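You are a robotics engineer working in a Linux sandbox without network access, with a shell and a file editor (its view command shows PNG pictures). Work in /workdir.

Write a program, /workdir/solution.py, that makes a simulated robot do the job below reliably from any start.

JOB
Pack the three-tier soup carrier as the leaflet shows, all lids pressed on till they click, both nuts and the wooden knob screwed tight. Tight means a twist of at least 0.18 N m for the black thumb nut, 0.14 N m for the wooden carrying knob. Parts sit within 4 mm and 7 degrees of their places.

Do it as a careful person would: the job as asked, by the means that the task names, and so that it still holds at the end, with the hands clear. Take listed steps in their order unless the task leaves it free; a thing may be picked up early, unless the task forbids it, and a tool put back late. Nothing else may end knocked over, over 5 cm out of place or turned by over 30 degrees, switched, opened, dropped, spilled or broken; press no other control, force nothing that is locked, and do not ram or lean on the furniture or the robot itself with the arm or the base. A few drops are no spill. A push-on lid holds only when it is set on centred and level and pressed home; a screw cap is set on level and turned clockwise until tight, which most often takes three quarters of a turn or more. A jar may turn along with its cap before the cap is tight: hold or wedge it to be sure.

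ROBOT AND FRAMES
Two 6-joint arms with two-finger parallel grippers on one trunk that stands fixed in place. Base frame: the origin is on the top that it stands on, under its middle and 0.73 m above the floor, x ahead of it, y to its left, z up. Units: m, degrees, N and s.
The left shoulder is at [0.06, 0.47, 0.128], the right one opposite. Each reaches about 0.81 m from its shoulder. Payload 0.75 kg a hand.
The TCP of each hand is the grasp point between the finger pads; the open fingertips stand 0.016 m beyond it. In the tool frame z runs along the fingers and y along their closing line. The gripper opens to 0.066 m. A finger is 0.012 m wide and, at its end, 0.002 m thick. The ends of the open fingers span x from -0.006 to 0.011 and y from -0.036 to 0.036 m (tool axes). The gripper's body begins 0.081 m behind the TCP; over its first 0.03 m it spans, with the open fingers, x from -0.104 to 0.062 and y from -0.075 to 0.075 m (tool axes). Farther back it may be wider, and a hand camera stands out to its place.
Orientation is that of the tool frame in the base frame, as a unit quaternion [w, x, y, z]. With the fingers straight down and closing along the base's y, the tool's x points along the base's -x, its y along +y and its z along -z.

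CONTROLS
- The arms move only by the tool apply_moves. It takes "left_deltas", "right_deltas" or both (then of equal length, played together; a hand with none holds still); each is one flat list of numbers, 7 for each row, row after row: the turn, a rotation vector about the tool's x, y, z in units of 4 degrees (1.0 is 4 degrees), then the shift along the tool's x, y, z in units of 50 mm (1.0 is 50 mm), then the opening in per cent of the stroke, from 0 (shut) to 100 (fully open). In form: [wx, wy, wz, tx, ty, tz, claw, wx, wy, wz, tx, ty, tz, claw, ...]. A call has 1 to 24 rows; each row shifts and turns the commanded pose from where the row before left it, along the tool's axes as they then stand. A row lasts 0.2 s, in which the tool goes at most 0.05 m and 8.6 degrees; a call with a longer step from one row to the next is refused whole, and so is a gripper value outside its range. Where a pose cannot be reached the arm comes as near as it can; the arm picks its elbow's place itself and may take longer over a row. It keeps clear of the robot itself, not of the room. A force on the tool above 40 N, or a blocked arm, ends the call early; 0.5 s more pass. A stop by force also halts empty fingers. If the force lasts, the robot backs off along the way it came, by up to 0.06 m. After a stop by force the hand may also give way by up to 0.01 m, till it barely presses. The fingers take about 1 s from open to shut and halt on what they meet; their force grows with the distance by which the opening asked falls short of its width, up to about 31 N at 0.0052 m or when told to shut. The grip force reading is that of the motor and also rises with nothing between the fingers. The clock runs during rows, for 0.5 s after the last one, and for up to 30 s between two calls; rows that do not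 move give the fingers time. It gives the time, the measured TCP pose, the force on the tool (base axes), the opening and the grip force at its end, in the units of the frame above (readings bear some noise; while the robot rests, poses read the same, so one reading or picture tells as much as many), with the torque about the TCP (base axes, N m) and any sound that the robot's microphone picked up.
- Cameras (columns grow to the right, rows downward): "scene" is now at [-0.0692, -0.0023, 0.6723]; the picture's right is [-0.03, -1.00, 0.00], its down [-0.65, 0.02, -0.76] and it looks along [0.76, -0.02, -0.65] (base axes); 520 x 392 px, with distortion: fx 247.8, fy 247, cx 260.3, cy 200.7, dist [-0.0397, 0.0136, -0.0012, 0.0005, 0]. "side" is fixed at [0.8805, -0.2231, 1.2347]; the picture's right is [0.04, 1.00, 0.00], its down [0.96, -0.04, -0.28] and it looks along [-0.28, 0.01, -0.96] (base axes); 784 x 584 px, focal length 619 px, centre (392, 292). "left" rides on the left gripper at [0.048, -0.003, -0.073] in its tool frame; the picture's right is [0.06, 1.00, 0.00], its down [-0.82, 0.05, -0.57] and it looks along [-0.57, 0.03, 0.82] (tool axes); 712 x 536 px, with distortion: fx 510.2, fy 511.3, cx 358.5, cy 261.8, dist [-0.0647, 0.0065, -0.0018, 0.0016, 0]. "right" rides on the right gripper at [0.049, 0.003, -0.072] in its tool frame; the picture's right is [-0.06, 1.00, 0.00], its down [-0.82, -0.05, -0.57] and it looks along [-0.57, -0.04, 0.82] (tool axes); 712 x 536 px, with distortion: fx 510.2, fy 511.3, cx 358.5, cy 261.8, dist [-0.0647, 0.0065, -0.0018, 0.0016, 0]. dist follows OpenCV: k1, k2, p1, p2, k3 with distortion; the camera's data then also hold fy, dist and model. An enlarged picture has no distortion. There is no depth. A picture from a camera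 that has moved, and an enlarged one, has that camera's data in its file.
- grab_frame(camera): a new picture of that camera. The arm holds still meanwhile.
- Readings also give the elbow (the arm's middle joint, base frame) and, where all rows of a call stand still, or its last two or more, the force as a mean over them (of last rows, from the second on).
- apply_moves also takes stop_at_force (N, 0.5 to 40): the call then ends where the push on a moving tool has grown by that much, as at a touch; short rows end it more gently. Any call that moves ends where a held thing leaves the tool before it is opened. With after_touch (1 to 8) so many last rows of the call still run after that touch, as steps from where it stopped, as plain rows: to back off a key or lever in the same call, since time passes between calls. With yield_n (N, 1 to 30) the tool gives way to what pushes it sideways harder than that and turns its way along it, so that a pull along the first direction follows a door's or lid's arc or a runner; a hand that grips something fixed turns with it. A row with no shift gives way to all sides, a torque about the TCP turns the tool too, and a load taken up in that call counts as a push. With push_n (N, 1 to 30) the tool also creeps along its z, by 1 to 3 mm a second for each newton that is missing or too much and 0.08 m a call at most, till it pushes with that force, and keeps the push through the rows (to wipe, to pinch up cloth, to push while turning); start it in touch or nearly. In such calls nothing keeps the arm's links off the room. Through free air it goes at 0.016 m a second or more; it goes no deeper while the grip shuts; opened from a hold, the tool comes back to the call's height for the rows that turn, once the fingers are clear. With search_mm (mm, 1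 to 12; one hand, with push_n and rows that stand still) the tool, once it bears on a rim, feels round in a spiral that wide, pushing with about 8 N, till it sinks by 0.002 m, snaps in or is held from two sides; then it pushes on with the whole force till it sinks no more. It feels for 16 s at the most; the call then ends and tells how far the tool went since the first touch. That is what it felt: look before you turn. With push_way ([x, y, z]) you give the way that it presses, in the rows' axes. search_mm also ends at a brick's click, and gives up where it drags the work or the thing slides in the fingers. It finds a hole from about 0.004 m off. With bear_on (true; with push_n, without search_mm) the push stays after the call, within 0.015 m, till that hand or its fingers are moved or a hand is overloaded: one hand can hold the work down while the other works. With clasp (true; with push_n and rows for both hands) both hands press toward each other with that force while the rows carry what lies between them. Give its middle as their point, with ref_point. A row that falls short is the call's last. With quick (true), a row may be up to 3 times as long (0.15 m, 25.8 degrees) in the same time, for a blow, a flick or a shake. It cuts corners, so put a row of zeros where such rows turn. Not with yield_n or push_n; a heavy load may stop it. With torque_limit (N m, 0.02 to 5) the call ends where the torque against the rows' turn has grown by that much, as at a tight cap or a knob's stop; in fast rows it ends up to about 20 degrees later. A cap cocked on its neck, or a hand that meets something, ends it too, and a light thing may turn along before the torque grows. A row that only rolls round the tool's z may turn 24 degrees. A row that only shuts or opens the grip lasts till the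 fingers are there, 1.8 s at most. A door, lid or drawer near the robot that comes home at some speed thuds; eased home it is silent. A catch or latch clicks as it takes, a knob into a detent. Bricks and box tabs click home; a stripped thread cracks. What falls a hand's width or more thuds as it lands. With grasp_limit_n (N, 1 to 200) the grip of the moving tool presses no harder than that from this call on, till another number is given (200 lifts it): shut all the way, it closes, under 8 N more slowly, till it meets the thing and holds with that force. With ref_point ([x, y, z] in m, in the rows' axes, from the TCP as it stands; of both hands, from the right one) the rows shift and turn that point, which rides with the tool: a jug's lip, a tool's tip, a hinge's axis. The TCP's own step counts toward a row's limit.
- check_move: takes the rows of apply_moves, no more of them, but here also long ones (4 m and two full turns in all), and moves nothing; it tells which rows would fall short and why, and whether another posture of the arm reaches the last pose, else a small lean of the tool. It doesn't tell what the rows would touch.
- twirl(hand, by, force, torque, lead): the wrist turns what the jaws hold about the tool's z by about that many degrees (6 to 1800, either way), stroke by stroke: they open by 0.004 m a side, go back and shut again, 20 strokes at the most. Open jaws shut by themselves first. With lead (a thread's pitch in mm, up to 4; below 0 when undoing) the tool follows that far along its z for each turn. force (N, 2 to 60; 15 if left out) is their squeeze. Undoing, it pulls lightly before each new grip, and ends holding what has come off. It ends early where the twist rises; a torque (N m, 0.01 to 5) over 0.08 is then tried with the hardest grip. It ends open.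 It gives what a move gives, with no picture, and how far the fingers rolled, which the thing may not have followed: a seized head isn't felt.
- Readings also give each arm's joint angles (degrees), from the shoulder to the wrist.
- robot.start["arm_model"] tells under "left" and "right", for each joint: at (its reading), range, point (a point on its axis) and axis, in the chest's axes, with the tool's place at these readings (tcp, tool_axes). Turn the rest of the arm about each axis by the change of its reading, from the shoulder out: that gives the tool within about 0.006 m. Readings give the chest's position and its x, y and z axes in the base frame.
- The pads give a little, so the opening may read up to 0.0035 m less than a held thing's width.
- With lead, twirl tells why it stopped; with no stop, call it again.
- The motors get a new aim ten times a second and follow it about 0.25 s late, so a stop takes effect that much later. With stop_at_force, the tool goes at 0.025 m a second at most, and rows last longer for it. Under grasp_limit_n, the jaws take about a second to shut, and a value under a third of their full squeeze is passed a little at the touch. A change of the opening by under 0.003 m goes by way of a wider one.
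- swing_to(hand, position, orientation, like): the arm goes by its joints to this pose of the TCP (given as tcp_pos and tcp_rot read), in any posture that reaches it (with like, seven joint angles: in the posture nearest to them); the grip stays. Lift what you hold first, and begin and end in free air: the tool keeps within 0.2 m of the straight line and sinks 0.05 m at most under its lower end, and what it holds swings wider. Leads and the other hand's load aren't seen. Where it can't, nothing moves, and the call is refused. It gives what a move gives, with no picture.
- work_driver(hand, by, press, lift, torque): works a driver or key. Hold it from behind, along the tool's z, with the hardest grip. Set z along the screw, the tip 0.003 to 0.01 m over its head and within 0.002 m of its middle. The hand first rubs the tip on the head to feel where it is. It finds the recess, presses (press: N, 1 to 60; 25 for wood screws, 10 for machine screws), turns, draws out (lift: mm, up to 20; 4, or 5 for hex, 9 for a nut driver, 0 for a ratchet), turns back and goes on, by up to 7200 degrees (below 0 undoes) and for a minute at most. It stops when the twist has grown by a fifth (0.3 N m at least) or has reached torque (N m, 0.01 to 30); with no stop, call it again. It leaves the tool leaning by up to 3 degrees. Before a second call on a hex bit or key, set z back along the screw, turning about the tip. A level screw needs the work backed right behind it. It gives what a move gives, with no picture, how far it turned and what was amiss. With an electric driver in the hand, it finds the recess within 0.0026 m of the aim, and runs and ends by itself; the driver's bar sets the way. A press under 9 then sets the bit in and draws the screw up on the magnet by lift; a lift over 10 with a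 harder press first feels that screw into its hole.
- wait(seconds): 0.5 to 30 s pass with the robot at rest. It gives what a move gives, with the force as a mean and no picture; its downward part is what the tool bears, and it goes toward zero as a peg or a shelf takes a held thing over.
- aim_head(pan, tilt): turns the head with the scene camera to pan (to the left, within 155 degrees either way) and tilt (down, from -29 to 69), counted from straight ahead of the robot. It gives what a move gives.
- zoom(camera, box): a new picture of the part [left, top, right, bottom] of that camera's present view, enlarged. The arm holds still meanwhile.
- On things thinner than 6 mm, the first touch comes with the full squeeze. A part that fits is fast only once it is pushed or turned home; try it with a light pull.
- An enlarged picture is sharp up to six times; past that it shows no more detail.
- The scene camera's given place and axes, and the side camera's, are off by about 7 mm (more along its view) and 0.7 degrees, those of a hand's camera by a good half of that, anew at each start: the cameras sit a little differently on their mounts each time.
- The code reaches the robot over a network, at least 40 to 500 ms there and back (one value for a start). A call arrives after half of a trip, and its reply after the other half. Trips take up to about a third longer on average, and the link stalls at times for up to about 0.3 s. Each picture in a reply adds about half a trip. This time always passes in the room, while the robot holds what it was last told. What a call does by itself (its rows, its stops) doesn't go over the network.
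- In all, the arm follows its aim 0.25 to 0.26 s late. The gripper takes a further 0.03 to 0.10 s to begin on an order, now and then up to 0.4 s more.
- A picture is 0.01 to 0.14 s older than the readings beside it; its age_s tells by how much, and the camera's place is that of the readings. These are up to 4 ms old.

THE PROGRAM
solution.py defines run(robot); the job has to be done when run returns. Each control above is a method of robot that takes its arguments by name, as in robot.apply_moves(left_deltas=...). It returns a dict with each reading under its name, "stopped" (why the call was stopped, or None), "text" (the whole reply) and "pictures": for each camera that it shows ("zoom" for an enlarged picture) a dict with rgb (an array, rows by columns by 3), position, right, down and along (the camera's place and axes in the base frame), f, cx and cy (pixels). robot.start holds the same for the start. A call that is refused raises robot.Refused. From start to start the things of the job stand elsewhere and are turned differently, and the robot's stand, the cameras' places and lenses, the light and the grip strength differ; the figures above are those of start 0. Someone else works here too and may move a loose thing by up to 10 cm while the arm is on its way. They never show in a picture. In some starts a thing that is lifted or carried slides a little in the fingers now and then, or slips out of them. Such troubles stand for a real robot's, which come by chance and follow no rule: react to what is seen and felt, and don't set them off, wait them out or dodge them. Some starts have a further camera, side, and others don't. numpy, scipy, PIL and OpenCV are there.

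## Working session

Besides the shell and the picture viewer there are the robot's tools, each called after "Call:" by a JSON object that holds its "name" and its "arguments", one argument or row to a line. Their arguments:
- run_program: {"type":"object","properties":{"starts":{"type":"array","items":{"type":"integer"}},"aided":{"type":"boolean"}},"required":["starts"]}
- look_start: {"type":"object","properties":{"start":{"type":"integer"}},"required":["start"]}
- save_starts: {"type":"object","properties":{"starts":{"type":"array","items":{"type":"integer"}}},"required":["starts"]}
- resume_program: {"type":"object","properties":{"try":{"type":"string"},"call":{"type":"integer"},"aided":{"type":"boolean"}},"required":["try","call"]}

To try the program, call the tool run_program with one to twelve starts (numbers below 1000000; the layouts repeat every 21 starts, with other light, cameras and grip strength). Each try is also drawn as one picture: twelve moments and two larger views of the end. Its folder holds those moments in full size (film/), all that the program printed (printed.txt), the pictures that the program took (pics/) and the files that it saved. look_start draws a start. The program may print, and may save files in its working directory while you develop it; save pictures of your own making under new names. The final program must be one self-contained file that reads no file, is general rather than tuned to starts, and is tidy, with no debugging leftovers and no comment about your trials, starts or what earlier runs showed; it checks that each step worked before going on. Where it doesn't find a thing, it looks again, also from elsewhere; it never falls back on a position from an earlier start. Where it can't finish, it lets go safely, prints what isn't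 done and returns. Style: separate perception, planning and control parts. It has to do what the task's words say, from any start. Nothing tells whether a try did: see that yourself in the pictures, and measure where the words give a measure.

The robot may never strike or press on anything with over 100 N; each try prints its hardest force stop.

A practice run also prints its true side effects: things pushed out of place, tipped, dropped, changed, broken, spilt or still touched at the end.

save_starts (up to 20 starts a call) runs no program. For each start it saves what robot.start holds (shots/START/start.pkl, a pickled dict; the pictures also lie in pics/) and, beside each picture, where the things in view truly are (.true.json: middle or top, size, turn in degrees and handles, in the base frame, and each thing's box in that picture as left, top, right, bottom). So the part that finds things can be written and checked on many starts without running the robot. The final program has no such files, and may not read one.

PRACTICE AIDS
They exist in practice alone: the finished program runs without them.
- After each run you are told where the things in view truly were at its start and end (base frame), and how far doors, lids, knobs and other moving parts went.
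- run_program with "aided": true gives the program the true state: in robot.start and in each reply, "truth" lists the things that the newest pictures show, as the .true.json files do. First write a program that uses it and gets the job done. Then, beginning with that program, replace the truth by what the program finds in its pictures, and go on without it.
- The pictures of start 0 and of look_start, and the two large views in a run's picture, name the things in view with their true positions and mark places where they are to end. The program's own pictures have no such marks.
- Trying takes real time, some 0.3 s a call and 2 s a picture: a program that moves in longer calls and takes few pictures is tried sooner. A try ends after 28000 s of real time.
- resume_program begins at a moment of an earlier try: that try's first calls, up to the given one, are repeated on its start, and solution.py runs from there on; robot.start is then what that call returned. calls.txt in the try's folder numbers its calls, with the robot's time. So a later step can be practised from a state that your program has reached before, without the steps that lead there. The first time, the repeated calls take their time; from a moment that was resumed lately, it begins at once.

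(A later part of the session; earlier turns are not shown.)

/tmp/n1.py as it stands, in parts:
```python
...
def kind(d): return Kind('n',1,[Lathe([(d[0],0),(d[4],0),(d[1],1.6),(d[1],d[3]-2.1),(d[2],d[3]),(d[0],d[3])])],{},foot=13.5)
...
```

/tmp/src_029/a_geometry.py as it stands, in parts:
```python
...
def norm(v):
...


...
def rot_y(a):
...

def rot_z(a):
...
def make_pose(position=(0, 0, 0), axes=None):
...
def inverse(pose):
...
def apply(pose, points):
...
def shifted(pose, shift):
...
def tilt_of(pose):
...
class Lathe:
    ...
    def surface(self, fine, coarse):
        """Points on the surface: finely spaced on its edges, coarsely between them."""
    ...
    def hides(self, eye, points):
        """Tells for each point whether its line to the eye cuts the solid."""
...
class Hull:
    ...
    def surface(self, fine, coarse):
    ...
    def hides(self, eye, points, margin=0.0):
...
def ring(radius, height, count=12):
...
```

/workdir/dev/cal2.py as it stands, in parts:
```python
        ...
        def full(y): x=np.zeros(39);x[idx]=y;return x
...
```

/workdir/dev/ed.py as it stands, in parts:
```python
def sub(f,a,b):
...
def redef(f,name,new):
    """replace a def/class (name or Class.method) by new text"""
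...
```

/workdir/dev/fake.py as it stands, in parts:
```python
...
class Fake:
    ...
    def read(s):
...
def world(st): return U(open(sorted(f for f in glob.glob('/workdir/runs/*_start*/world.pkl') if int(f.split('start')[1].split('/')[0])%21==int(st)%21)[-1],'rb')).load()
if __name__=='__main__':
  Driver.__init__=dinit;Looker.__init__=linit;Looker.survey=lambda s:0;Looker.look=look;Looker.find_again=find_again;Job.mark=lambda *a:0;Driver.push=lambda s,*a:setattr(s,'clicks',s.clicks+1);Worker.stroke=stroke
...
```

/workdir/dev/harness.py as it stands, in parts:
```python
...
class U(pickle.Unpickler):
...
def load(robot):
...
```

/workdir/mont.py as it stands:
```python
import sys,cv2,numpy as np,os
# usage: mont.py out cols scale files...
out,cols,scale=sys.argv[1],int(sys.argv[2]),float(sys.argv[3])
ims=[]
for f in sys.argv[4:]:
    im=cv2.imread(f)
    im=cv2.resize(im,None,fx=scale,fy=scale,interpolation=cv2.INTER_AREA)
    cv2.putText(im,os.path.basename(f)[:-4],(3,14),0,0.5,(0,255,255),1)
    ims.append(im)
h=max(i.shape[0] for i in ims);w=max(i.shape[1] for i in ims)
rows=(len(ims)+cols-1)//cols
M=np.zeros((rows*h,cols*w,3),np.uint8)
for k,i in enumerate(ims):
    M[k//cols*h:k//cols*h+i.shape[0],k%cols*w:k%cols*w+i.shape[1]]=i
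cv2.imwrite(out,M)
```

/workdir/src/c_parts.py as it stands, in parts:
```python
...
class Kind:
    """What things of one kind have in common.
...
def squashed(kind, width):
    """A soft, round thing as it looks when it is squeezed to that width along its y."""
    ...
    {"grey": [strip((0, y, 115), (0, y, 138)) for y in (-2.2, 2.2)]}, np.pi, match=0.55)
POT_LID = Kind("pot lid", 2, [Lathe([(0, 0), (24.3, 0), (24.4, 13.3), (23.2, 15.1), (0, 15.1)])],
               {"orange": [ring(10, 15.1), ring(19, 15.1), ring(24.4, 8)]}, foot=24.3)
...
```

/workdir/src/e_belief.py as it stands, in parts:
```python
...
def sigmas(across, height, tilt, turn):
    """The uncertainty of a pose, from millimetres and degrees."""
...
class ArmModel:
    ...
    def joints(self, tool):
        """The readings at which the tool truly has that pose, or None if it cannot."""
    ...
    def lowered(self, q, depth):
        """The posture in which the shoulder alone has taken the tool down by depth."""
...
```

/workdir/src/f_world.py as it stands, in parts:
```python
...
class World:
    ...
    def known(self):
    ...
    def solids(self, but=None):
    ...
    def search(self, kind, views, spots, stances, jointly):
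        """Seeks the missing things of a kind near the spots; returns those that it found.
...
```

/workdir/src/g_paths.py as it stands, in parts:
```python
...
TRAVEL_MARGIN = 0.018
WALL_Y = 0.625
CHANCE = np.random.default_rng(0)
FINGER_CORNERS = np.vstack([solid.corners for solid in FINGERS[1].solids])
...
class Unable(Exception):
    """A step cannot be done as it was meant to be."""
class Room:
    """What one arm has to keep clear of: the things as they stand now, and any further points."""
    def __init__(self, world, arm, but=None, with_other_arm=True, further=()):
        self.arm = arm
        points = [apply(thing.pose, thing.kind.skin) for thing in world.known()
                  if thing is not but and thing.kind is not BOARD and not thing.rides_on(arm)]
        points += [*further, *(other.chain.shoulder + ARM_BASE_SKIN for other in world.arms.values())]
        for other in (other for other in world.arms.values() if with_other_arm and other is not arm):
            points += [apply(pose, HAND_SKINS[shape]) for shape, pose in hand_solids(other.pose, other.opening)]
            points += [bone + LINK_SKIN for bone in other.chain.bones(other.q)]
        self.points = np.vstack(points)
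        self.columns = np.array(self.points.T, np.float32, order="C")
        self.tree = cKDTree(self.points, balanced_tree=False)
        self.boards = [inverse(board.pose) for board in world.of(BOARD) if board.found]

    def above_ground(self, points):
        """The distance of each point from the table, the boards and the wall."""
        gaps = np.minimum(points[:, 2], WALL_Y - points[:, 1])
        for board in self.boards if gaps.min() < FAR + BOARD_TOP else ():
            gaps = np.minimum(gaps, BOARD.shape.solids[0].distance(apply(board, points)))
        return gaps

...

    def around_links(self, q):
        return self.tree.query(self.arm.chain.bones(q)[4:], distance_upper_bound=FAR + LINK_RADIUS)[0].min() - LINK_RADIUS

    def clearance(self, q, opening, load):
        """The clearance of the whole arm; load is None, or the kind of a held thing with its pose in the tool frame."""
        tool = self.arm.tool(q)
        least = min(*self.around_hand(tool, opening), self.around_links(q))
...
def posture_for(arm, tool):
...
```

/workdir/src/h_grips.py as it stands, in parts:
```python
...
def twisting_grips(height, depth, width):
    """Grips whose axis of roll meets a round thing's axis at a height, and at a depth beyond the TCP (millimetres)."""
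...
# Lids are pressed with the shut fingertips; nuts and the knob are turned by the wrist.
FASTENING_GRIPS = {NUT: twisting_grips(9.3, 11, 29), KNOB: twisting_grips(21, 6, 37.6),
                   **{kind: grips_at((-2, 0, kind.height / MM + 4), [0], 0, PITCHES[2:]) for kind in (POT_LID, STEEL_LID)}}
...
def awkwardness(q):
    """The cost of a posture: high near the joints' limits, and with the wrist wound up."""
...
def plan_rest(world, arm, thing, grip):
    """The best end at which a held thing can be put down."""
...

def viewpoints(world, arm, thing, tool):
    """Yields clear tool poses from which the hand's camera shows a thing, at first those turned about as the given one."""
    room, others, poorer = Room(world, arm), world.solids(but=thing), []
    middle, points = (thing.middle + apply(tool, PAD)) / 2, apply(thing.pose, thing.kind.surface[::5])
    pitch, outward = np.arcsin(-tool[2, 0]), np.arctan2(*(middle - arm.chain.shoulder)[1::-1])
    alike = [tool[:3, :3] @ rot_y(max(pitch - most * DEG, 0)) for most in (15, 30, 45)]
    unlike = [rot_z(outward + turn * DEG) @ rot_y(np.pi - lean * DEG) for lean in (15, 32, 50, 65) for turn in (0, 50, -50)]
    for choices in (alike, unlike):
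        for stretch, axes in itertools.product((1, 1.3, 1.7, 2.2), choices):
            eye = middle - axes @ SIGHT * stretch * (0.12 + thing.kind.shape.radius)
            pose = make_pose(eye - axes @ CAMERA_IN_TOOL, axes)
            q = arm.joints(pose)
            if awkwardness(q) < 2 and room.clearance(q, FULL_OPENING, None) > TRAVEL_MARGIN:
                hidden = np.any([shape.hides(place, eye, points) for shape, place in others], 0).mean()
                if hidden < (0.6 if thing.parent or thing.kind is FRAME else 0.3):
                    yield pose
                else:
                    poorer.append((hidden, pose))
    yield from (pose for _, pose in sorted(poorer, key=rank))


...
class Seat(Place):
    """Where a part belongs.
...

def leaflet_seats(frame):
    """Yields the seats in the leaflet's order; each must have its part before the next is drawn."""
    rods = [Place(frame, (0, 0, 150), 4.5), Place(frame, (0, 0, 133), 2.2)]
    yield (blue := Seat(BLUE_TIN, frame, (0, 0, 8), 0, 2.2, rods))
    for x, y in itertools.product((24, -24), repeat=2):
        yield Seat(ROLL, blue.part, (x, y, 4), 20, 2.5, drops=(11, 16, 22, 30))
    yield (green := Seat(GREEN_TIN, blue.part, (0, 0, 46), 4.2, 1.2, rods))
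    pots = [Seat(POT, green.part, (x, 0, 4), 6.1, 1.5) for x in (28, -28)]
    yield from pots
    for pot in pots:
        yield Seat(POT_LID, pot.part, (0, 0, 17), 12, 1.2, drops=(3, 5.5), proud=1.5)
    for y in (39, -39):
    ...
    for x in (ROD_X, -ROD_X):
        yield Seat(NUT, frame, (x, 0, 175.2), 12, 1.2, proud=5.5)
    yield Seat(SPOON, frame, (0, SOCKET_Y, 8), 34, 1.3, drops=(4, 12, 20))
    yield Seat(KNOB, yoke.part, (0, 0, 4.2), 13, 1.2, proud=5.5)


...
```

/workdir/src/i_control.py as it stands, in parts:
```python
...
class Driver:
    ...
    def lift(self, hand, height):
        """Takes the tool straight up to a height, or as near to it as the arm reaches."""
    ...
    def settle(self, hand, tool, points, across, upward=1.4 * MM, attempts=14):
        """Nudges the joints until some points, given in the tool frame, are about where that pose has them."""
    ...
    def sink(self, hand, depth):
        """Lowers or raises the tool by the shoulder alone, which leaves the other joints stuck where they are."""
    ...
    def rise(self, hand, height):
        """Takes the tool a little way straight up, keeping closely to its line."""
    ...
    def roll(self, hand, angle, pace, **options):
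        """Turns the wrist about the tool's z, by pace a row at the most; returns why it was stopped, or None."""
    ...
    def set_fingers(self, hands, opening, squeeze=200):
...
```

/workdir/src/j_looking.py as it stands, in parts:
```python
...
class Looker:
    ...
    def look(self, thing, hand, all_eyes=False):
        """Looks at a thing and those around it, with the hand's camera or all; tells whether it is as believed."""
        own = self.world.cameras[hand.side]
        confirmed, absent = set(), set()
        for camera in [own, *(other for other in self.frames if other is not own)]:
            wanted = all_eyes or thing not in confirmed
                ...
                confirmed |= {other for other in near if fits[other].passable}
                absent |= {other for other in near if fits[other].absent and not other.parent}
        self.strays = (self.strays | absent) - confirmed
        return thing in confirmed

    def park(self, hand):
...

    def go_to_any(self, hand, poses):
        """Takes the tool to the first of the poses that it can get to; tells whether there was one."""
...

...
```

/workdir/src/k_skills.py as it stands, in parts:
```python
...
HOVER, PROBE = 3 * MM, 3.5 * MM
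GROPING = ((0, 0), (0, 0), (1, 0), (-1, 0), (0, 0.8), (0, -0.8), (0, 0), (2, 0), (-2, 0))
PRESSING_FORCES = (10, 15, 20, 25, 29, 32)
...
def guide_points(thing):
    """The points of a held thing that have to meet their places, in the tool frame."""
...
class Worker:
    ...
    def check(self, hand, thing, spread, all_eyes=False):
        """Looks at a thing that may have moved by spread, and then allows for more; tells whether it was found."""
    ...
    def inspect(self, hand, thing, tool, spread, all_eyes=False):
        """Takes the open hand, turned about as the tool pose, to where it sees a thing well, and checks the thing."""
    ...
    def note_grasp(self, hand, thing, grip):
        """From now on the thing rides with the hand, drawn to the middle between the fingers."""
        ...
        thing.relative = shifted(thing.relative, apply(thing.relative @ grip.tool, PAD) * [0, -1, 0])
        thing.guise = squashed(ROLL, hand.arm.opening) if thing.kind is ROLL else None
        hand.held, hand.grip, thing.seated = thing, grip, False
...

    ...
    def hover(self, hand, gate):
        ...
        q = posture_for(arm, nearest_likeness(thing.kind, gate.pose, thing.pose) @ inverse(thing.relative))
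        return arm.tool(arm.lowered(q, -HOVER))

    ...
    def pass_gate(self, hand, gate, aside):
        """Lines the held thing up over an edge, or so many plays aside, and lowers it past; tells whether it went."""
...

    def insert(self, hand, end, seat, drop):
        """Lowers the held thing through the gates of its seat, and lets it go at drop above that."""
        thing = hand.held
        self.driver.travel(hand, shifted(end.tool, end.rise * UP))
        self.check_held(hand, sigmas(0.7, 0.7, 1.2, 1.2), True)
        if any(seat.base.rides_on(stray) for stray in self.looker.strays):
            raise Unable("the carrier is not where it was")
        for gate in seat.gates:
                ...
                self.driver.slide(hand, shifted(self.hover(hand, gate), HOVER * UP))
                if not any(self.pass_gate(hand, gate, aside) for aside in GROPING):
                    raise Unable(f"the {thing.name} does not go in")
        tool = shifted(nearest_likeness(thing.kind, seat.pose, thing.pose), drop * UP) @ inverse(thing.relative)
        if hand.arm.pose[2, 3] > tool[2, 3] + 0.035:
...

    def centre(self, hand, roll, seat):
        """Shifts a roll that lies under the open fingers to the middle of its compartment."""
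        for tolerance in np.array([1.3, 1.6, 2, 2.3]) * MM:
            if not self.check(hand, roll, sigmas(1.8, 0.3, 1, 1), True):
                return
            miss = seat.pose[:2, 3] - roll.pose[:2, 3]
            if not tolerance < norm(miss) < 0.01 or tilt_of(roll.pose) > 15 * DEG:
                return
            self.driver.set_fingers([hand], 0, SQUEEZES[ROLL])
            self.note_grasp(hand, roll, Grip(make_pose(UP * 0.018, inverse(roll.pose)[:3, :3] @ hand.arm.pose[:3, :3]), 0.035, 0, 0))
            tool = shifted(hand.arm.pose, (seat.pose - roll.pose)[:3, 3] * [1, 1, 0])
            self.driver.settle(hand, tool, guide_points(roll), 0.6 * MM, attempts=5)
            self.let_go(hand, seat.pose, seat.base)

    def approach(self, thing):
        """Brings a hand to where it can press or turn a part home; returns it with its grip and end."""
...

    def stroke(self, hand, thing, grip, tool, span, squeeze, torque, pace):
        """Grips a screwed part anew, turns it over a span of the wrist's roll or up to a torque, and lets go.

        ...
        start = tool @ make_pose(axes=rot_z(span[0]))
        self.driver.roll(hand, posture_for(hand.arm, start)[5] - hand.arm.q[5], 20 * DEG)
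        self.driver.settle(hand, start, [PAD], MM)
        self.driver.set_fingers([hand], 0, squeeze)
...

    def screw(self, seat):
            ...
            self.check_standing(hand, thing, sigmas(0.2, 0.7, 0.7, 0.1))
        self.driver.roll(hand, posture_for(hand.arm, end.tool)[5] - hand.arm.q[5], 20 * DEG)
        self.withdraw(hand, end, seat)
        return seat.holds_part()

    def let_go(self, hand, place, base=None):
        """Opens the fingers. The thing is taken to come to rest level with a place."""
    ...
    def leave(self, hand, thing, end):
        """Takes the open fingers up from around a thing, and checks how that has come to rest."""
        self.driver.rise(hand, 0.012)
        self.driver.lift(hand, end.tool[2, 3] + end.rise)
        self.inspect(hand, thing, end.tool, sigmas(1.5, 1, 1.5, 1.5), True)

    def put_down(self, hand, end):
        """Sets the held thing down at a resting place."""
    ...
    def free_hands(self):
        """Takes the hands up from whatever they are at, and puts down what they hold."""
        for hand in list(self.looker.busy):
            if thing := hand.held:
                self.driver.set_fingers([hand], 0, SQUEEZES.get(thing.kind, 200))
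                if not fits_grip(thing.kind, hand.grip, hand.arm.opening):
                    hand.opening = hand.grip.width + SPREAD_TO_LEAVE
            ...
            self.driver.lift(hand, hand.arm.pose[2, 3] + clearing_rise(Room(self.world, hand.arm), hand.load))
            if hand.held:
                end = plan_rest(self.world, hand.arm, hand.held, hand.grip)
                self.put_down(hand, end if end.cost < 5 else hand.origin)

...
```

```bash
cd /workdir && W=130 ./lr 034 33 1203 1251; for s in 22 25; do awk '/MOVE spoon/{on=1} /SEAT spoon/{on=0} on' runs/034_start$s/log.txt | grep -E "MOVE|gate" | cut -c1-120; done
```

```text
1204 see left spoon BAD q0.39 v0.33 s2.2 [1.8 1.7 0.5 1.1 -1.0 0.4] +1
1205 see scene spoon ok q0.63 v0.32 s2.8 [0.9 3.4 -1.3 0.9 -0.3 1.3] +5
1206 see right spoon ok q0.67 v0.20 s2.7 [0.8 2.6 -2.8 1.0 0.7 0.8] +5 yoke q0.46 v0.77 s3
1208 see left spoon BAD q0.36 v0.34 s1.6 [-0.2 -0.4 -1.1 -0.4 -0.2 -0.6] +1
1209 see scene spoon ok q0.67 v0.26 s1.0 [-1.7 0.8 1.6 0.2 -0.3 0.5] +5
1210 see right spoon BAD q0.74 v0.15 s1.3 [1.5 2.3 -1.8 0.2 -0.2 0.0] +5 yoke q0.47 v0.75 s2
1220 settle 10 [1.5 -0.3 -1.8] -> [0.5 -0.4 -1.5]
1221 sink 5.0 [1.0 -0.7 -0.3] F [-11.0 12.4 0.1]
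1222 sink 4.8 [0.7 -0.8 0.1] F [-10.9 11.9 -1.7]
1223 see left spoon BAD q0.43 v0.26 s1.7 [1.1 1.0 0.4 0.4 -1.1 1.8] +1
1224 see scene spoon ok q0.70 v0.25 s1.7 [-3.4 2.2 3.6 0.7 -0.4 0.5] +5
1225 see right spoon BAD q0.75 v0.14 s1.1 [1.2 1.9 -2.0 0.1 0.4 -0.3] +5 yoke q0.47 v0.75 s2
1226 sink -2.7 [-0.2 -0.1 0.7] F [4.7 -4.8 -4.1]
1226 gate False [3.3 -2.1 1.9 -0.1 -0.9 0.3]
1227 see left spoon BAD q0.44 v0.26 s1.6 [1.0 1.1 0.9 0.3 -0.9 1.1] +1
1228 see scene spoon ok q0.70 v0.26 s1.5 [-3.4 1.8 3.8 0.5 -0.2 0.4] +5
1229 see right spoon BAD q0.77 v0.14 s1.1 [1.0 1.7 -1.8 0.0 0.5 -0.5] +5 yoke q0.47 v0.75 s3
1232 settle 3 [3.4 -1.3 -1.2] -> [0.5 -0.2 0.5]
1233 sink 7.0 [0.9 -1.0 -1.9] F [-2.3 4.5 3.0]
1234 sink 5.1 [0.3 -0.4 0.1] F [-10.7 12.0 -1.3]
1235 see left spoon BAD q0.40 v0.26 s1.5 [1.6 1.0 0.6 0.9 -0.9 0.7] +1
1236 see scene spoon ok q0.73 v0.27 s2.0 [-5.9 2.7 6.4 0.8 -0.5 0.1] +5
1237 see right spoon BAD q0.77 v0.14 s1.8 [0.6 1.0 -3.1 -0.1 1.2 -0.6] +5 yoke q0.46 v0.75 s2
1238 sink -1.7 [0.1 -0.4 0.1] F [1.8 -3.0 -4.9]
1238 gate False [2.6 -1.6 2.4 0.1 -0.9 0.3]
1239 see left spoon BAD q0.46 v0.26 s0.8 [0.3 0.6 0.6 -0.1 -0.2 0.5] +1
1240 see scene spoon ok q0.72 v0.29 s1.4 [-5.2 1.6 5.5 0.5 -0.4 0.2] +5
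1241 see right spoon ok q0.72 v0.15 s2.0 [0.7 1.3 -3.0 -0.0 1.4 -0.6] +5 yoke q0.47 v0.75 s2
1245 settle 4 [3.2 -1.4 -1.6] -> [0.1 -0.3 -0.2]
1246 sink 6.3 [0.7 -0.6 -2.1] F [-1.6 2.3 1.6]
1247 sink 4.2 [0.3 -0.3 -0.1] F [-8.6 9.1 -0.1]
1248 see left spoon BAD q0.46 v0.26 s2.9 [2.6 0.8 -0.4 1.3 -1.9 -1.8] +1
1249 see scene spoon ok q0.71 v0.27 s1.4 [-5.4 1.7 5.7 0.4 -0.5 0.5] +5
1250 see right spoon ok q0.76 v0.15 s1.3 [0.1 1.0 -1.8 -0.1 0.8 -0.7] +5 yoke q0.47 v0.76 s2
1251 sink -4.2 [0.2 0.3 2.8] F [8.9 -10.6 -1.1]
1251 gate False [1.3 -0.1 2.7 -0.3 -0.2 -0.2]
1053 1571s MOVE spoon left pitch 38 at [-3.3 0.0 147.9] cost 0.2/3.8 [499.7 175.8 9.2] tilt 1 -> [463.8 -63.7 11.9] SEAT
1081 1602s   gate False [1.8 -2.0 2.7 -0.3 -0.5 0.4]
1098 1614s   gate False [0.4 0.2 1.3 0.1 -1.5 0.3]
1114 1624s   gate False [1.5 -0.5 2.5 -0.1 -1.0 0.3]
1123 1628s   gate True [1.0 -2.4 -3.6 -0.1 -0.3 -0.1]
1165 1653s MOVE spoon left pitch 45 at [-4.2 0.0 147.5] cost 0.3/5.7 [492.2 177.4 9.2] tilt 1 -> [317.7 -139.9 12.2] SEA
1198 1691s   gate True [0.5 -0.0 -4.2 -0.1 0.2 1.0]
```

```bash
cd /workdir && for s in 21 22 24 25 33 34; do echo $s $(awk '/MOVE/{k=$4 $5; p=$0; sub(/.*pitch /,"",p); sub(/ .*/,"",p)} /gate False/{printf "%s:%s@%s ", k,p,$1}' runs/034_start$s/log.txt); done
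```

```text
21 steellid:38@811
22 steellid:38@717 nutleft:30@808 nutleft:57@947 nutleft:57@955 spoonleft:38@1081 spoonleft:38@1098 spoonleft:38@1114 knobleft:45@1162
24
25 steellid:38@840 steellid:38@862 knobleft:38@1233 knobleft:38@1249
33 steellid:38@830 steellid:38@844 nutleft:38@941 spoonleft:38@1226 spoonleft:38@1238 spoonleft:38@1251 spoonleft:38@1271 spoonleft:38@1283 spoonleft:38@1302 spoonleft:38@1316 spoonleft:38@1335 spoonleft:38@1345
34 nutleft:57@831 nutleft:57@839
```

```bash
cd /workdir && python mont.py /tmp/m.png 3 0.72 runs/034_start33/ov/{1227,1228,1229}.jpg runs/034_start22/ov/{1082,1083,1084}.jpg
```

```text
(no output)
```

View /tmp/m.png

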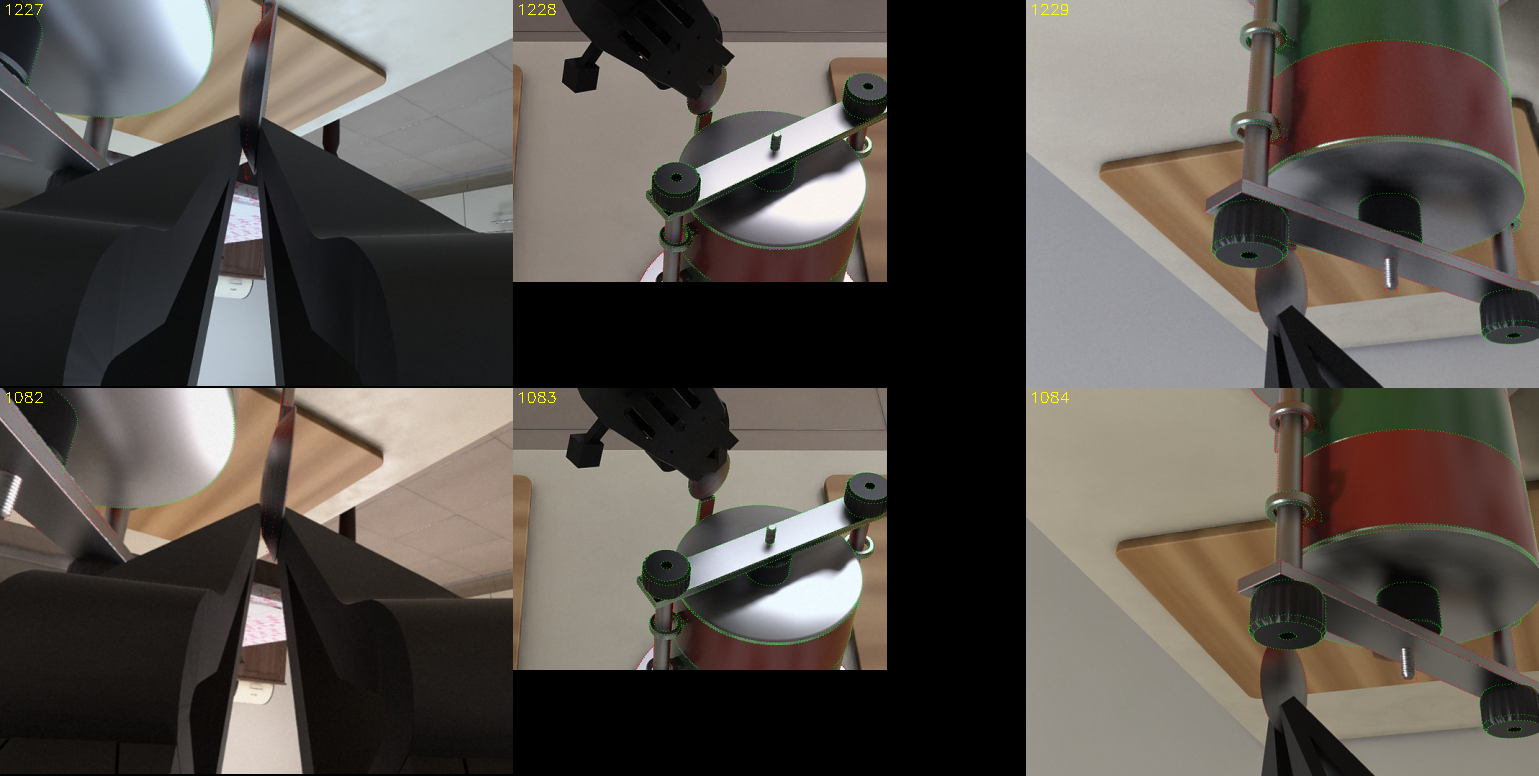

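```bash
cd /workdir && f(){ W=105 ./lr 034 $1 $2 $3 | sed -E 's/ F \[.*//'; echo; }; f 25 826 878 | grep -v "see left"; f 22 936 966; f 25 1222 1262 | grep -E "gate|sink|settle"
```

```text
827 see scene steel lid ok q0.70 v0.65 s3.4 [1.8 1.5 -2.2 -0.3 -0.4 -1.2] +2
828 see right steel lid ok q0.62 v0.90 s1.7 [0.5 1.0 -0.9 -0.1 0.1 0.5] +3
831 see scene steel lid ok q0.73 v0.61 s2.0 [0.4 0.2 -0.8 0.1 -0.3 0.7] +2
832 see right steel lid ok q0.58 v0.79 s1.7 [0.3 0.9 -0.7 -0.2 -0.0 -0.3] +3
834 settle 2 [1.2 -0.8 3.5] -> [0.0 -0.3 -1.5]
835 sink 5.0 [0.3 -0.9 -1.9]
836 sink 3.1 [-0.0 0.0 -0.1]
838 see scene steel lid ok q0.70 v0.57 s1.2 [-0.6 0.7 0.6 0.0 -0.2 0.7] +3
839 see right steel lid ok q0.68 v0.69 s2.3 [0.4 0.4 -1.0 -0.3 0.0 -0.6] +3
840 sink -4.8 [-0.3 0.3 1.3]
840 gate False [-0.1 -0.8 0.5 -0.3 -0.1 0.0]
842 see scene steel lid ok q0.71 v0.59 s2.9 [0.2 -0.4 0.8 -0.2 -0.3 0.6] +3
843 see right steel lid ok q0.55 v0.80 s2.0 [0.6 1.9 4.5 -0.8 -0.6 0.1] +3
856 settle 13 [1.0 0.7 2.3] -> [0.4 -0.3 1.4]
857 sink 7.9 [1.2 -0.9 -1.0]
858 sink 6.9 [0.1 0.0 -0.0]
860 see scene steel lid ok q0.66 v0.61 s4.6 [0.7 -2.0 -5.3 -3.1 0.2 -0.9] +3
861 see right steel lid ok q0.50 v0.79 s4.1 [1.5 1.7 -2.8 -0.4 -0.3 7.2] +3
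862 sink -5.1 [0.1 -0.6 5.1]
862 gate False [1.6 -3.5 4.0 -4.6 -0.8 -0.1]
864 see scene steel lid ok q0.64 v0.62 s2.8 [1.8 -1.0 -2.7 -0.3 -0.1 0.1] +2
865 see right steel lid ok q0.56 v0.79 s2.6 [-0.3 -0.0 -0.3 0.3 -0.1 0.3] +3
869 settle 4 [1.4 -5.1 1.2] -> [-0.1 0.3 0.6]
870 sink 7.1 [0.6 -1.2 -6.5]
872 see scene steel lid ok q0.62 v0.60 s2.6 [3.4 -0.5 -3.6 -0.4 0.1 -1.6] +2
873 see right steel lid ok q0.68 v0.64 s2.5 [-0.2 -0.1 -0.5 0.2 -0.2 1.5] +3
873 gate True [-0.0 0.7 -2.9 0.0 -0.1 -0.0]
873 letgo [-0.0 0.7 -0.7] tilt 0

937 see left nut ok q0.65 v0.88 s1.5 [-0.0 -0.0 -0.1 0.7 0.4 -0.0] +2
938 see right nut ok q0.64 v0.68 s2.4 [1.2 2.7 -0.9 -1.2 -0.5 0.0] +6 yoke q0.44 v0.84 s3
943 settle 5 [0.1 -1.0 1.6] -> [-0.1 -0.5 1.5]
944 sink 8.0 [0.5 -1.2 -4.3]
945 sink 3.7 [-0.0 0.0 -0.7]
946 see left nut ok q0.63 v0.88 s0.7 [-0.0 -0.1 -0.1 0.8 0.4 -0.0] +2
947 sink -4.5 [0.2 -0.0 6.2]
947 gate False [0.4 -1.9 5.7 -0.3 -0.3 0.0]
948 see left nut ok q0.67 v0.88 s0.4 [0.0 -0.1 -0.0 0.1 0.0 -0.0] +2
949 see right nut ok q0.65 v0.68 s2.6 [1.0 3.1 -0.9 -1.3 -0.6 0.0] +5 yoke q0.45 v0.85 s3
951 settle 2 [0.5 -1.9 2.9] -> [0.1 -0.3 1.0]
952 sink 7.5 [0.7 -1.0 -3.9]
953 sink 3.7 [0.1 -0.2 -0.6]
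954 see left nut ok q0.63 v0.88 s0.7 [0.0 -0.1 -0.1 0.5 0.3 -0.0] +2
955 sink -4.5 [0.2 0.0 4.8]
955 gate False [0.7 -1.4 4.4 -0.4 -0.2 0.0]
956 see left nut ok q0.67 v0.88 s0.4 [0.0 -0.1 -0.0 0.0 -0.0 -0.0] +2
957 see right nut ok q0.65 v0.68 s2.9 [1.2 3.1 -0.9 -1.4 -0.7 0.0] +5 yoke q0.44 v0.85 s3
959 settle 2 [1.3 -2.3 2.7] -> [0.1 0.1 -1.5]
960 sink 5.1 [0.0 -1.0 -1.7]
961 sink 3.4 [0.4 -0.3 -4.3]
962 see left nut ok q0.66 v0.88 s0.6 [-0.0 -0.1 -0.1 0.5 0.2 0.0] +1
962 gate True [-0.4 0.0 -4.6 0.6 0.2 -0.0]
963 sink 2.4 [0.1 -0.0 -0.1]
964 sink 2.3 [0.2 0.1 -0.9]
964 letgo [-0.2 0.1 0.9] tilt 1

1229 settle 3 [0.1 -0.0 2.1] -> [0.0 -0.5 0.4]
1230 sink 6.9 [0.8 -1.4 -3.1]
1231 sink 3.8 [0.4 -0.9 -0.0]
1233 sink -3.9 [0.0 -0.1 3.1]
1233 gate False [1.1 -3.0 3.3 -0.8 -0.3 0.0]
1245 settle 10 [1.3 -2.6 0.1] -> [0.1 -0.6 -0.4]
1246 sink 6.1 [0.5 -0.0 -3.0]
1247 sink 3.2 [0.0 -0.2 -0.1]
1249 sink -4.3 [0.2 0.2 2.5]
1249 gate False [0.5 -0.6 2.2 -0.0 -0.2 0.0]
1253 settle 2 [0.9 -2.0 -0.6] -> [-0.3 -0.2 -1.0]
1254 sink 5.5 [0.7 -1.3 -5.8]
1255 gate True [-0.5 0.1 -3.8 0.3 0.0 -0.0]
1256 sink 4.2 [-0.1 -0.2 -1.4]
1257 sink 2.8 [-0.0 -0.0 0.0]
```

```bash
cd /workdir && cat > dev/gates.py <<'E'
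import re,glob,sys,numpy as np,collections
D=collections.defaultdict(list)
num=lambda s:np.array([float(x) for x in s.split()])
for f in glob.glob(f'/workdir/runs/{sys.argv[1]}_start*/log.txt'):
    first=None;st=np.zeros(3)
    for l in open(f):
        if m:=re.search(r'MOVE (.*) (left|right) pitch (\S+).*-> \[(.*)\]',l):
            k=(m[1],m[2]);g=num(m[4]);o=g[:2]-[60,470 if m[2]=='left' else -470];o/=np.linalg.norm(o);R=np.array([[*o,0],[-o[1],o[0],0],[0,0,1]]);first=None
        elif (m:=re.search(r'settle \d+ \[.*\] -> \[(.*)\]',l)): st=num(m[1]);first=None
        elif (m:=re.search(r'sink (\S+) \[(.*?)\]',l)) and first is None and float(m[1])>0 and 'R' in dir(): first=R@num(m[2])
        elif (m:=re.search(r'gate (\w+) \[(.*)\]',l)) and first is not None:
            D[k+(m[1],)].append(np.r_[(R@st)[:2],first,(R@num(m[2])[:3])[:2]]);first=None;st=np.zeros(3)
np.set_printoptions(precision=1,suppress=True,floatmode='fixed',linewidth=200,sign=' ')
print('settle(out,side) sink(out,side,z) end(out,side)')
for k in sorted(D): print('%-24s'%' '.join(k),'%2d'%len(D[k]),np.mean(D[k],0),np.std(D[k],0)[[2,3,5,6]])
E
python dev/gates.py 034
```

```text
settle(out,side) sink(out,side,z) end(out,side)
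blue tin right True      16 [-0.0 -0.2  0.7 -0.0 -8.1 -0.2 -0.3] [ 0.4  0.3  0.7  0.6]
green tin right True     18 [ 0.1 -0.0  0.7  0.1 -6.7  0.4 -0.1] [ 0.8  0.3  0.7  0.4]
knob left False           3 [ 0.5 -0.1  1.1  0.1 -2.8  2.3  0.1] [ 0.6  0.2  1.1  0.5]
knob left True            2 [-0.1 -0.1  1.5  0.0 -4.2  0.3 -0.1] [ 0.1  0.1  0.7  0.2]
nut left False            6 [ 0.4 -0.0  1.2  0.1 -3.7  1.6  0.2] [ 0.3  0.3  0.5  0.6]
nut left True             8 [ 0.0  0.1  0.9 -0.1 -4.9  0.1  0.0] [ 0.2  0.3  0.4  0.2]
nut right True            2 [ 0.0 -0.3  1.2  0.2 -7.4  0.5 -0.2] [ 0.2  0.3  0.1  0.2]
phial right True         12 [-0.1  0.1 -0.2  0.0 -5.9 -0.6 -0.1] [ 0.4  0.2  0.6  0.6]
pot right True           12 [-0.1  0.1 -0.6 -0.0 -6.4 -0.6  0.1] [ 0.3  0.4  0.5  0.4]
pot lid right True       12 [-0.1 -0.0 -0.4  0.2 -6.3 -0.5  0.1] [ 0.3  0.2  0.4  0.3]
red tin left True        18 [ 0.1  0.1  1.1  0.2 -7.9  0.3  0.6] [ 0.4  0.6  0.7  0.9]
roll left True            1 [-0.0  0.1 -0.7  0.1 -7.0 -0.6  0.2] [ 0.0  0.0  0.0  0.0]
roll right True          25 [ 0.1  0.0 -0.9  0.1 -6.4 -0.7  0.0] [ 0.8  0.4  0.7  0.5]
spoon left False         12 [ 0.2 -0.1  0.9  0.1 -2.1  2.3  0.5] [ 0.3  0.2  1.8  0.6]
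spoon left True           2 [ 0.2 -0.2  0.8 -0.0 -6.1  1.4 -0.1] [ 0.1  0.3  1.2  0.6]
steel lid left False      6 [ 0.3 -0.0  1.3  0.0 -2.9  2.0 -0.1] [ 0.2  0.3  1.0  0.4]
steel lid left True       6 [ 0.1 -0.0  1.0  0.1 -4.4  0.3  0.2] [ 0.2  0.2  0.6  0.2]
yoke left True            6 [ 0.0  0.1  1.0 -0.0 -6.8  1.5 -0.7] [ 0.1  0.6  1.5  1.3]
```

```bash
cd /workdir && cat > /tmp/e.py <<'E'
from ed import *
# wall
sub('g','WALL_Y = 0.625\n','WALL_BEYOND_BOARDS, NEAREST_WALL = 0.66, 0.62\n')
sub('g','''        self.boards = [inverse(board.pose) for board in world.of(BOARD) if board.found]
''','''        self.boards = [inverse(board.pose) for board in world.of(BOARD) if board.found]
        self.wall = NEAREST_WALL
        if len(self.boards) == BOARD.count:
            self.wall = max(self.wall, np.mean([board.pose[1, 3] for board in world.of(BOARD)]) + WALL_BEYOND_BOARDS)
''')
sub('g','the boards and the wall."""','the boards and the wall on the left."""')
sub('g','WALL_Y - points[:, 1]','self.wall - points[:, 1]')
redef('g','Room.around_links','''
    def around_links(self, q):
        bones = self.arm.chain.bones(q)[4:]
        gaps = self.tree.query(bones, distance_upper_bound=FAR + LINK_RADIUS)[0]
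        return min(gaps.min(), self.wall - bones[:, 1].max() - 0.015) - LINK_RADIUS
''')
# spoon
sub('c','''POT_LID = Kind(''','''SPOON_HANDLE = Kind("spoon", 1, SPOON.shape.solids[:1], {})
POT_LID = Kind(''')
sub('k','''squashed(ROLL, hand.arm.opening) if thing.kind is ROLL else None''','''squashed(ROLL, hand.arm.opening) if thing.kind is ROLL else {SPOON: SPOON_HANDLE}.get(thing.kind)''')
redef('h','viewpoints','''
def sights(world, arm, thing, middle, points, distances, turnings):
    """Yields clear tool poses from which the hand's camera faces a middle, each after the share of points that is hidden."""
    room = Room(world, arm)
    others = [*world.solids(but=thing), *(solid for other in world.arms.values() if other is not arm for solid in other.solids())]
    for distance, axes in itertools.product(distances, turnings):
        eye = middle - axes @ SIGHT * distance
        pose = make_pose(eye - axes @ CAMERA_IN_TOOL, axes)
        q = arm.joints(pose)
        if awkwardness(q) < 2 and room.clearance(q, FULL_OPENING, None) > TRAVEL_MARGIN:
            yield np.any([shape.hides(place, eye, points) for shape, place in others], 0).mean(), pose


def plainest_first(options, most_hidden):
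    """Yields the poses of sights: those with little hidden in their order, then the others."""
    poorer = []
    for hidden, pose in options:
        if hidden < most_hidden:
            yield pose
        else:
            poorer.append((hidden, pose))
    yield from (pose for _, pose in sorted(poorer, key=rank))


def facing(arm, spot, leans, turns):
    """Tool axes that lean toward a spot from the arm's side (degrees)."""
    outward = np.arctan2(*(spot - arm.chain.shoulder)[1::-1])
    return [rot_z(outward + turn * DEG) @ rot_y(np.pi - lean * DEG) for lean in leans for turn in turns]


def viewpoints(world, arm, thing, tool):
    """Tool poses from which the hand's camera shows a thing, at first those turned about as the given one."""
    middle, points = (thing.middle + apply(tool, PAD)) / 2, apply(thing.pose, thing.kind.surface[::5])
    distances = np.array([1, 1.3, 1.7, 2.2]) * (0.12 + thing.kind.shape.radius)
    alike = [tool[:3, :3] @ rot_y(max(np.arcsin(-tool[2, 0]) - most * DEG, 0)) for most in (15, 30, 45)]
    options = (option for turnings in (alike, facing(arm, middle, (15, 32, 50, 65), (0, 50, -50)))
               for option in sights(world, arm, thing, middle, points, distances, turnings))
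    return plainest_first(options, 0.6 if thing.parent or thing.kind is FRAME else 0.3)


def watchpoints(world, arm, thing):
    """Tool poses from which an idle hand's camera shows, from the side, the foot of what the other hand holds."""
    foot = thing.pose[:3, 3]
    turnings = facing(arm, foot, (50, 35, 20), (0, 20, -20, 40, -40, 60, -60, 80, -80))
    return plainest_first(sights(world, arm, thing, thing.middle, foot + ring(12, 3, 12), (0.26, 0.33, 0.4), turnings), 0.1)
''')
sub('j','''    def go_to_any(''','''    def watch(self, hand):
        """Takes the other hand to where it sees this one's work."""
        for other in set(self.driver.hands.values()) - self.busy:
            self.busy.add(other)
            other.opening = FULL_OPENING
            self.go_to_any(other, watchpoints(self.world, other.arm, hand.held))

    def go_to_any(''')
sub('k','''                if not any(self.pass_gate(hand, gate, aside) for aside in GROPING):
                    raise Unable(f"the {thing.name} does not go in")
''','''                self.grope(hand, gate)
''')
sub('k','''    def insert(self''','''    def grope(self, hand, gate):
        """Tries a gate here and there, under the other hand's eye where it is hard to hit."""
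        for attempt, aside in enumerate(GROPING):
            if attempt == 2 or hand.held.kind is SPOON:
                self.looker.watch(hand)
            if self.pass_gate(hand, gate, aside):
                return
        raise Unable(f"the {hand.held.name} does not go in")

    def insert(self''')
sub('k','GROPING = ((0, 0), (0, 0), (1, 0), (-1, 0), (0, 0.8), (0, -0.8), (0, 0), (2, 0), (-2, 0))',
 'GROPING = ((0, 0), (0, 0), (0, 0), (1, 0), (-1, 0), (0, 0.8), (0, -0.8), (0, 0), (2, 0), (-2, 0))\n# A slanted hand creeps forward as it sinks.\nCREEP = 0.9 * MM')
sub('k','return arm.tool(arm.lowered(q, -HOVER))','tool = arm.tool(arm.lowered(q, -HOVER))\n        return shifted(tool, -CREEP * tool[:3, 2] * [1, 1, 0])')
sub('k','''        self.driver.rise(hand, 0.012)
        self.driver.lift(hand, end.tool[2, 3] + end.rise)
        self.inspect(hand, thing, end.tool, sigmas(1.5, 1, 1.5, 1.5), True)
''','''        self.driver.rise(hand, 0.012)
        self.driver.lift(hand, end.tool[2, 3] + end.rise)
        self.inspect(hand, thing, end.tool, sigmas(1.5, 1, 1.5, 1.5), True)
        self.looker.use(hand)
''')
sub('k','''        thing = hand.held
        goal = end.tool @ thing.relative
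''','''        thing = hand.held
        if thing.kind is SPOON:
            return self.insert(hand, end, spoon_seat(self.world.of(HOLDER)[0], (0, 0, 0)), 4 * MM)
        goal = end.tool @ thing.relative
''')
sub('k','''            if hand.held:
                end = plan_rest(''','''        for hand in list(self.looker.busy):
            if hand.held:
                self.looker.use(hand)
                end = plan_rest(''')
sub('h','''yield Seat(SPOON, frame, (0, SOCKET_Y, 8), 34, 1.3, drops=(4, 12, 20))''','''yield spoon_seat(frame, (0, SOCKET_Y, 8))''')
sub('h','''def leaflet_seats(''','''def spoon_seat(base, position):
    return Seat(SPOON, base, position, 34, 1.3, drops=(4, 12, 20))


def leaflet_seats(''')
# screw
sub('h','twisting_grips(9.3, 11, 29)','twisting_grips(11, 11, 29)')
sub('k','''        self.driver.roll(hand, posture_for(hand.arm, start)[5] - hand.arm.q[5], 20 * DEG)
''','''        self.wind(hand, start)
''')
sub('k','''        self.driver.roll(hand, posture_for(hand.arm, end.tool)[5] - hand.arm.q[5], 20 * DEG)
''','''        self.wind(hand, end.tool)
''')
sub('k','''    def stroke(self''','''    def wind(self, hand, tool):
        """Raises the open fingers clear of the yoke, and rolls the wrist to where it is in a tool pose."""
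        self.driver.rise(hand, tool[2, 3] + 0.012 - hand.arm.pose[2, 3])
        self.driver.roll(hand, posture_for(hand.arm, tool)[5] - hand.arm.q[5], 20 * DEG)

    def stroke(self''')
# centre
redef('k','Worker.centre','''
    def centre(self, hand, roll, seat):
        """Shifts a roll that lies under the open fingers to the middle of its compartment."""
        height = hand.arm.pose[2, 3]
        for tolerance in np.array([1.5, 2, 2.4]) * MM:
            if not self.check(hand, roll, sigmas(1.8, 0.3, 1, 1), True):
                return
            if not tolerance < norm((seat.pose - roll.pose)[:2, 3]) < 0.01 or tilt_of(roll.pose) > 15 * DEG:
                return
            self.driver.set_fingers([hand], 0.03, SQUEEZES[ROLL])
            self.note_grasp(hand, roll, Grip(make_pose(UP * 0.018, (inverse(roll.pose) @ hand.arm.pose)[:3, :3]), 0.035, 0, 0))
            tool = shifted(hand.arm.pose, [*(seat.pose - roll.pose)[:2, 3], height - hand.arm.pose[2, 3]])
            self.driver.settle(hand, tool, guide_points(roll), 0.6 * MM, attempts=5)
            self.let_go(hand, seat.pose, seat.base)
''')
# look veto
sub('j','''                absent |= {other for other in near if fits[other].absent and not other.parent}
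''','''                absent |= {other for other in near if fits[other].absent and not other.parent}
                if camera is own and thing not in confirmed and not thing.parent and fits[thing].seen > 0.6:
                    break
''')
sub('j','''tells whether it is as believed."""''','''tells whether it is as believed.

        For a loose thing in its plain view, the hand's camera has the last word.
        """''')
E
./py /tmp/e.py; cat > /tmp/t.py <<'E'
import re,glob,collections
# own-camera BAD with v>.6 for loose things at take, where later cameras confirmed
for f in sorted(glob.glob('/workdir/runs/034_start*/log.txt')):
    L=open(f).read().split('\n')
    for i,l in enumerate(L):
        if 'MOVE' in l: side=re.search(r'(left|right)',l)[1]
        m=re.search(r'see (left|right) (.*) BAD q(\S+) v(\S+)',l)
        if m and 'side' in dir() and m[1]==side and float(m[4])>.6 and 'start25' not in f: print(f[18:26],l[:80])
E
python /tmp/t.py | head -20
```

```text
start21/ 55 152s     see right roll BAD q0.00 v1.00 s0.0 [0.0 0.0 -0.0 0.0 -0.0 -0.0] +1
start21/ 58 152s     see right roll BAD q0.00 v1.00 s0.1 [-0.3 0.1 -0.0 -0.0 -0.0 -0.0] +
start21/ 62 155s     see right roll BAD q0.06 v1.00 s0.8 [1.6 2.2 0.0 -0.2 0.2 0.0] +1
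start21/ 65 155s     see right roll BAD q0.06 v1.00 s3.4 [-11.2 25.8 2.6 -5.9 -5.0 -0.0] 
start33/ 892 1502s     see left yoke BAD q0.41 v0.66 s2.9 [4.0 0.2 1.1 -2.0 -1.7 1.2] +1
start33/ 1062 1794s     see left nut BAD q0.44 v1.00 s3.6 [-2.6 -0.0 0.4 -0.3 -4.0 0.0] +
start33/ 1355 2206s     see left spoon BAD q0.13 v0.73 s1.3 [1.1 -0.1 -0.9 -0.6 -1.3 -0.8
start33/ 1358 2206s     see left spoon BAD q0.18 v0.77 s1.7 [3.2 -3.3 -3.8 -0.4 -2.6 -7.9
start33/ 1362 2213s     see left spoon BAD q0.15 v1.00 s3.4 [-17.9 -5.0 -2.3 -3.4 -11.6 -
start33/ 1365 2213s     see left spoon BAD q0.21 v0.91 s3.3 [-3.7 -17.0 -7.9 -11.5 -23.1 
start35/ 107 287s     see right blue tin BAD q0.07 v0.86 s0.9 [0.2 -0.7 -0.5 -0.0 0.1 -0.
start35/ 110 287s     see right blue tin BAD q0.08 v0.85 s1.8 [3.9 2.3 -0.3 -0.5 -0.4 -0.
start35/ 114 295s     see right blue tin BAD q0.08 v0.93 s1.7 [-1.6 2.0 0.1 -0.0 -1.9 4.4
start35/ 117 295s     see right blue tin BAD q0.10 v0.92 s3.1 [23.3 11.0 1.1 6.7 -0.5 3.5
```

```bash
cd /workdir; ./fk 2 10 17 20 7 8 9 11 12 1
```

```text
2 GAVE UP the hands cannot take the frame 0
2 calls 0 cpu 8 moves 0 strokes 0 [] {'the hands cannot take the frame': 12}
17 calls 881 cpu 61 moves 33 strokes 30 ['b', 'b'] {}
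10 GAVE UP the hands cannot take the frame 0
10 calls 29 cpu 72 moves 2 strokes 0 [] {'the hands cannot take the frame': 12}
20 GAVE UP no hand can place the phial 10
20 calls 262 cpu 45 moves 12 strokes 0 [] {'no hand can place the phial': 12}
7 GAVE UP no hand can take the nut 16
7 calls 497 cpu 91 moves 22 strokes 10 [] {'or reach for the hand at the pot lid': 1, 'the pot lid lies askew in the hand': 1, 'no hand can take the nut': 12}
8 GAVE UP no hand can take the phial 11
8 calls 356 cpu 88 moves 16 strokes 0 ['m', 'b', 'b'] {'no hand can take the phial': 12}
9 calls 1056 cpu 56 moves 25 strokes 75 [] {}
12 calls 816 cpu 47 moves 28 strokes 33 ['b'] {'the red tin lies askew in the hand': 1}
1 calls 823 cpu 38 moves 29 strokes 31 ['b', 'b'] {'the spoon lies askew in the hand': 5}
11 GAVE UP no hand can place the pot 6
11 calls 222 cpu 122 moves 10 strokes 0 ['b'] {'no hand can place the pot': 12}
```

```bash
cd /workdir && cat > dev/top.py <<'E'
from rv import *
import fake
COL={FRAME:(120,120,120),BLUE_TIN:(255,80,0),GREEN_TIN:(0,160,0),RED_TIN:(0,0,255),POT_LID:(0,140,255),POT:(200,200,0),ROLL:(60,120,180),PHIAL:(255,0,255),NUT:(0,0,0),KNOB:(20,40,120)}
def top(W,label,extra=()):
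    k=480;im=np.full((330,560,3),255,np.uint8);px=lambda p:np.rint(np.c_[280-p[:,1]*k,(0.8-p[:,0])*k]).astype(int)
    for t in W.known():
        p=px(apply(t.pose,t.kind.skin if t.kind not in (BOARD,LEAFLET) else t.kind.surface))
        if t.kind in(BOARD,LEAFLET): cv2.polylines(im,[cv2.convexHull(p.astype(np.int32))],True,(150,190,210))
        else:
            p=p[(p[:,0]>=0)&(p[:,0]<560)&(p[:,1]>=0)&(p[:,1]<330)];im[p[:,1],p[:,0]]=COL.get(t.kind,(170,170,170))
        if t.kind is FRAME:
            for q in px(apply(t.pose,np.array([[74,0,0],[-74,0,0],[0,-74,0]])*MM)): cv2.circle(im,tuple(map(int,q)),3,0,-1)
    for a in W.arms.values():
        for r in(.55,.65): cv2.circle(im,tuple(map(int,px(a.chain.shoulder[None])[0])),int(r*k),(200,230,200))
    for p in extra:
        cv2.circle(im,tuple(map(int,px(p[None,:3,3])[0])),int(.086*k),(0,0,200))
        for q in px(apply(p,np.array([[74,0,0],[-74,0,0]])*MM)): cv2.circle(im,tuple(map(int,q)),3,(0,0,200),-1)
    cv2.putText(im,str(label),(5,20),0,.7,0);return im
def J(s): return U(open(f'/tmp/fake{s}/job.pkl','rb')).load()
if __name__=='__main__':
    ims=[top((j:=J(s)).world,s,[j.plan.station]) for s in sys.argv[1:]];ims+=[ims[0]*0]*(-len(ims)%3)
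    cv2.imwrite('/tmp/m.png',np.vstack([np.hstack(ims[i:i+3]) for i in range(0,len(ims),3)]))
E
./py dev/top.py 2 10 20 7 8 11; for s in 20 7 8 11; do grep -E "MOVE" /tmp/fake$s/log.txt | tail -3 | cut -c1-140; echo; done
```

```text
196 465s MOVE pot right pitch 20 at [-0.9 0.0 30.7] cost 0.1/3.5 [575.9 -400.6 8.7] tilt 0 -> [429.7 -67.9 58.0] SEAT
212 502s MOVE pot lid right pitch 20 at [-0.9 0.0 20.7] cost 0.2/3.4 [557.6 -220.5 9.0] tilt 0 -> [389.2 -25.7 78.0] SEAT
236 553s MOVE pot lid right pitch 20 at [-0.9 0.0 20.7] cost 0.7/4.1 [633.2 -190.9 9.0] tilt 0 -> [428.3 -67.2 78.0] SEAT

357 827s MOVE steel lid left pitch 38 at [-3.3 0.0 27.9] cost 0.3/2.7 [613.5 385.8 9.1] tilt 0 -> [401.7 -84.6 148.0] SEAT
382 885s MOVE yoke left pitch 38 at [25.3 -0.0 15.9] cost 0.4/3.2 [466.5 103.2 18.3] tilt 1 -> [403.2 -85.1 171.0] SEAT
399 921s MOVE nut left pitch 67 at [-6.6 0.0 18.5] cost 1.2/4.6 [702.5 173.0 6.8] tilt 28 -> [338.3 -49.5 180.7] SEAT

312 709s MOVE phial left pitch 45 at [-4.2 0.0 43.5] cost 0.5/10.6 [693.9 201.0 9.0] tilt 0 -> [544.7 -29.9 0.0] rest
326 744s MOVE phial right pitch 38 at [-3.3 0.0 43.9] cost 1.4/7.4 [544.6 -30.0 0.1] tilt 1 -> [515.3 -223.9 9.0] rest
340 784s MOVE phial right pitch 0 at [2.0 0.0 41.5] cost 0.1/3.6 [515.6 -224.1 8.8] tilt 0 -> [372.8 -126.0 58.1] SEAT

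154 369s MOVE roll right pitch 38 at [-3.3 0.0 32.9] cost 0.3/7.3 [470.6 -140.9 9.0] tilt 0 -> [447.5 78.8 23.0] SEAT
176 428s MOVE roll right pitch 45 at [-4.2 0.0 32.5] cost 0.4/7.9 [471.5 -75.4 0.3] tilt 0 -> [447.5 78.8 23.0] SEAT
198 470s MOVE green tin right pitch 40 at [39.0 44.1 51.3] cost 0.3/3.3 [663.3 -399.5 9.0] tilt 0 -> [414.0 73.2 54.0] SEAT
```

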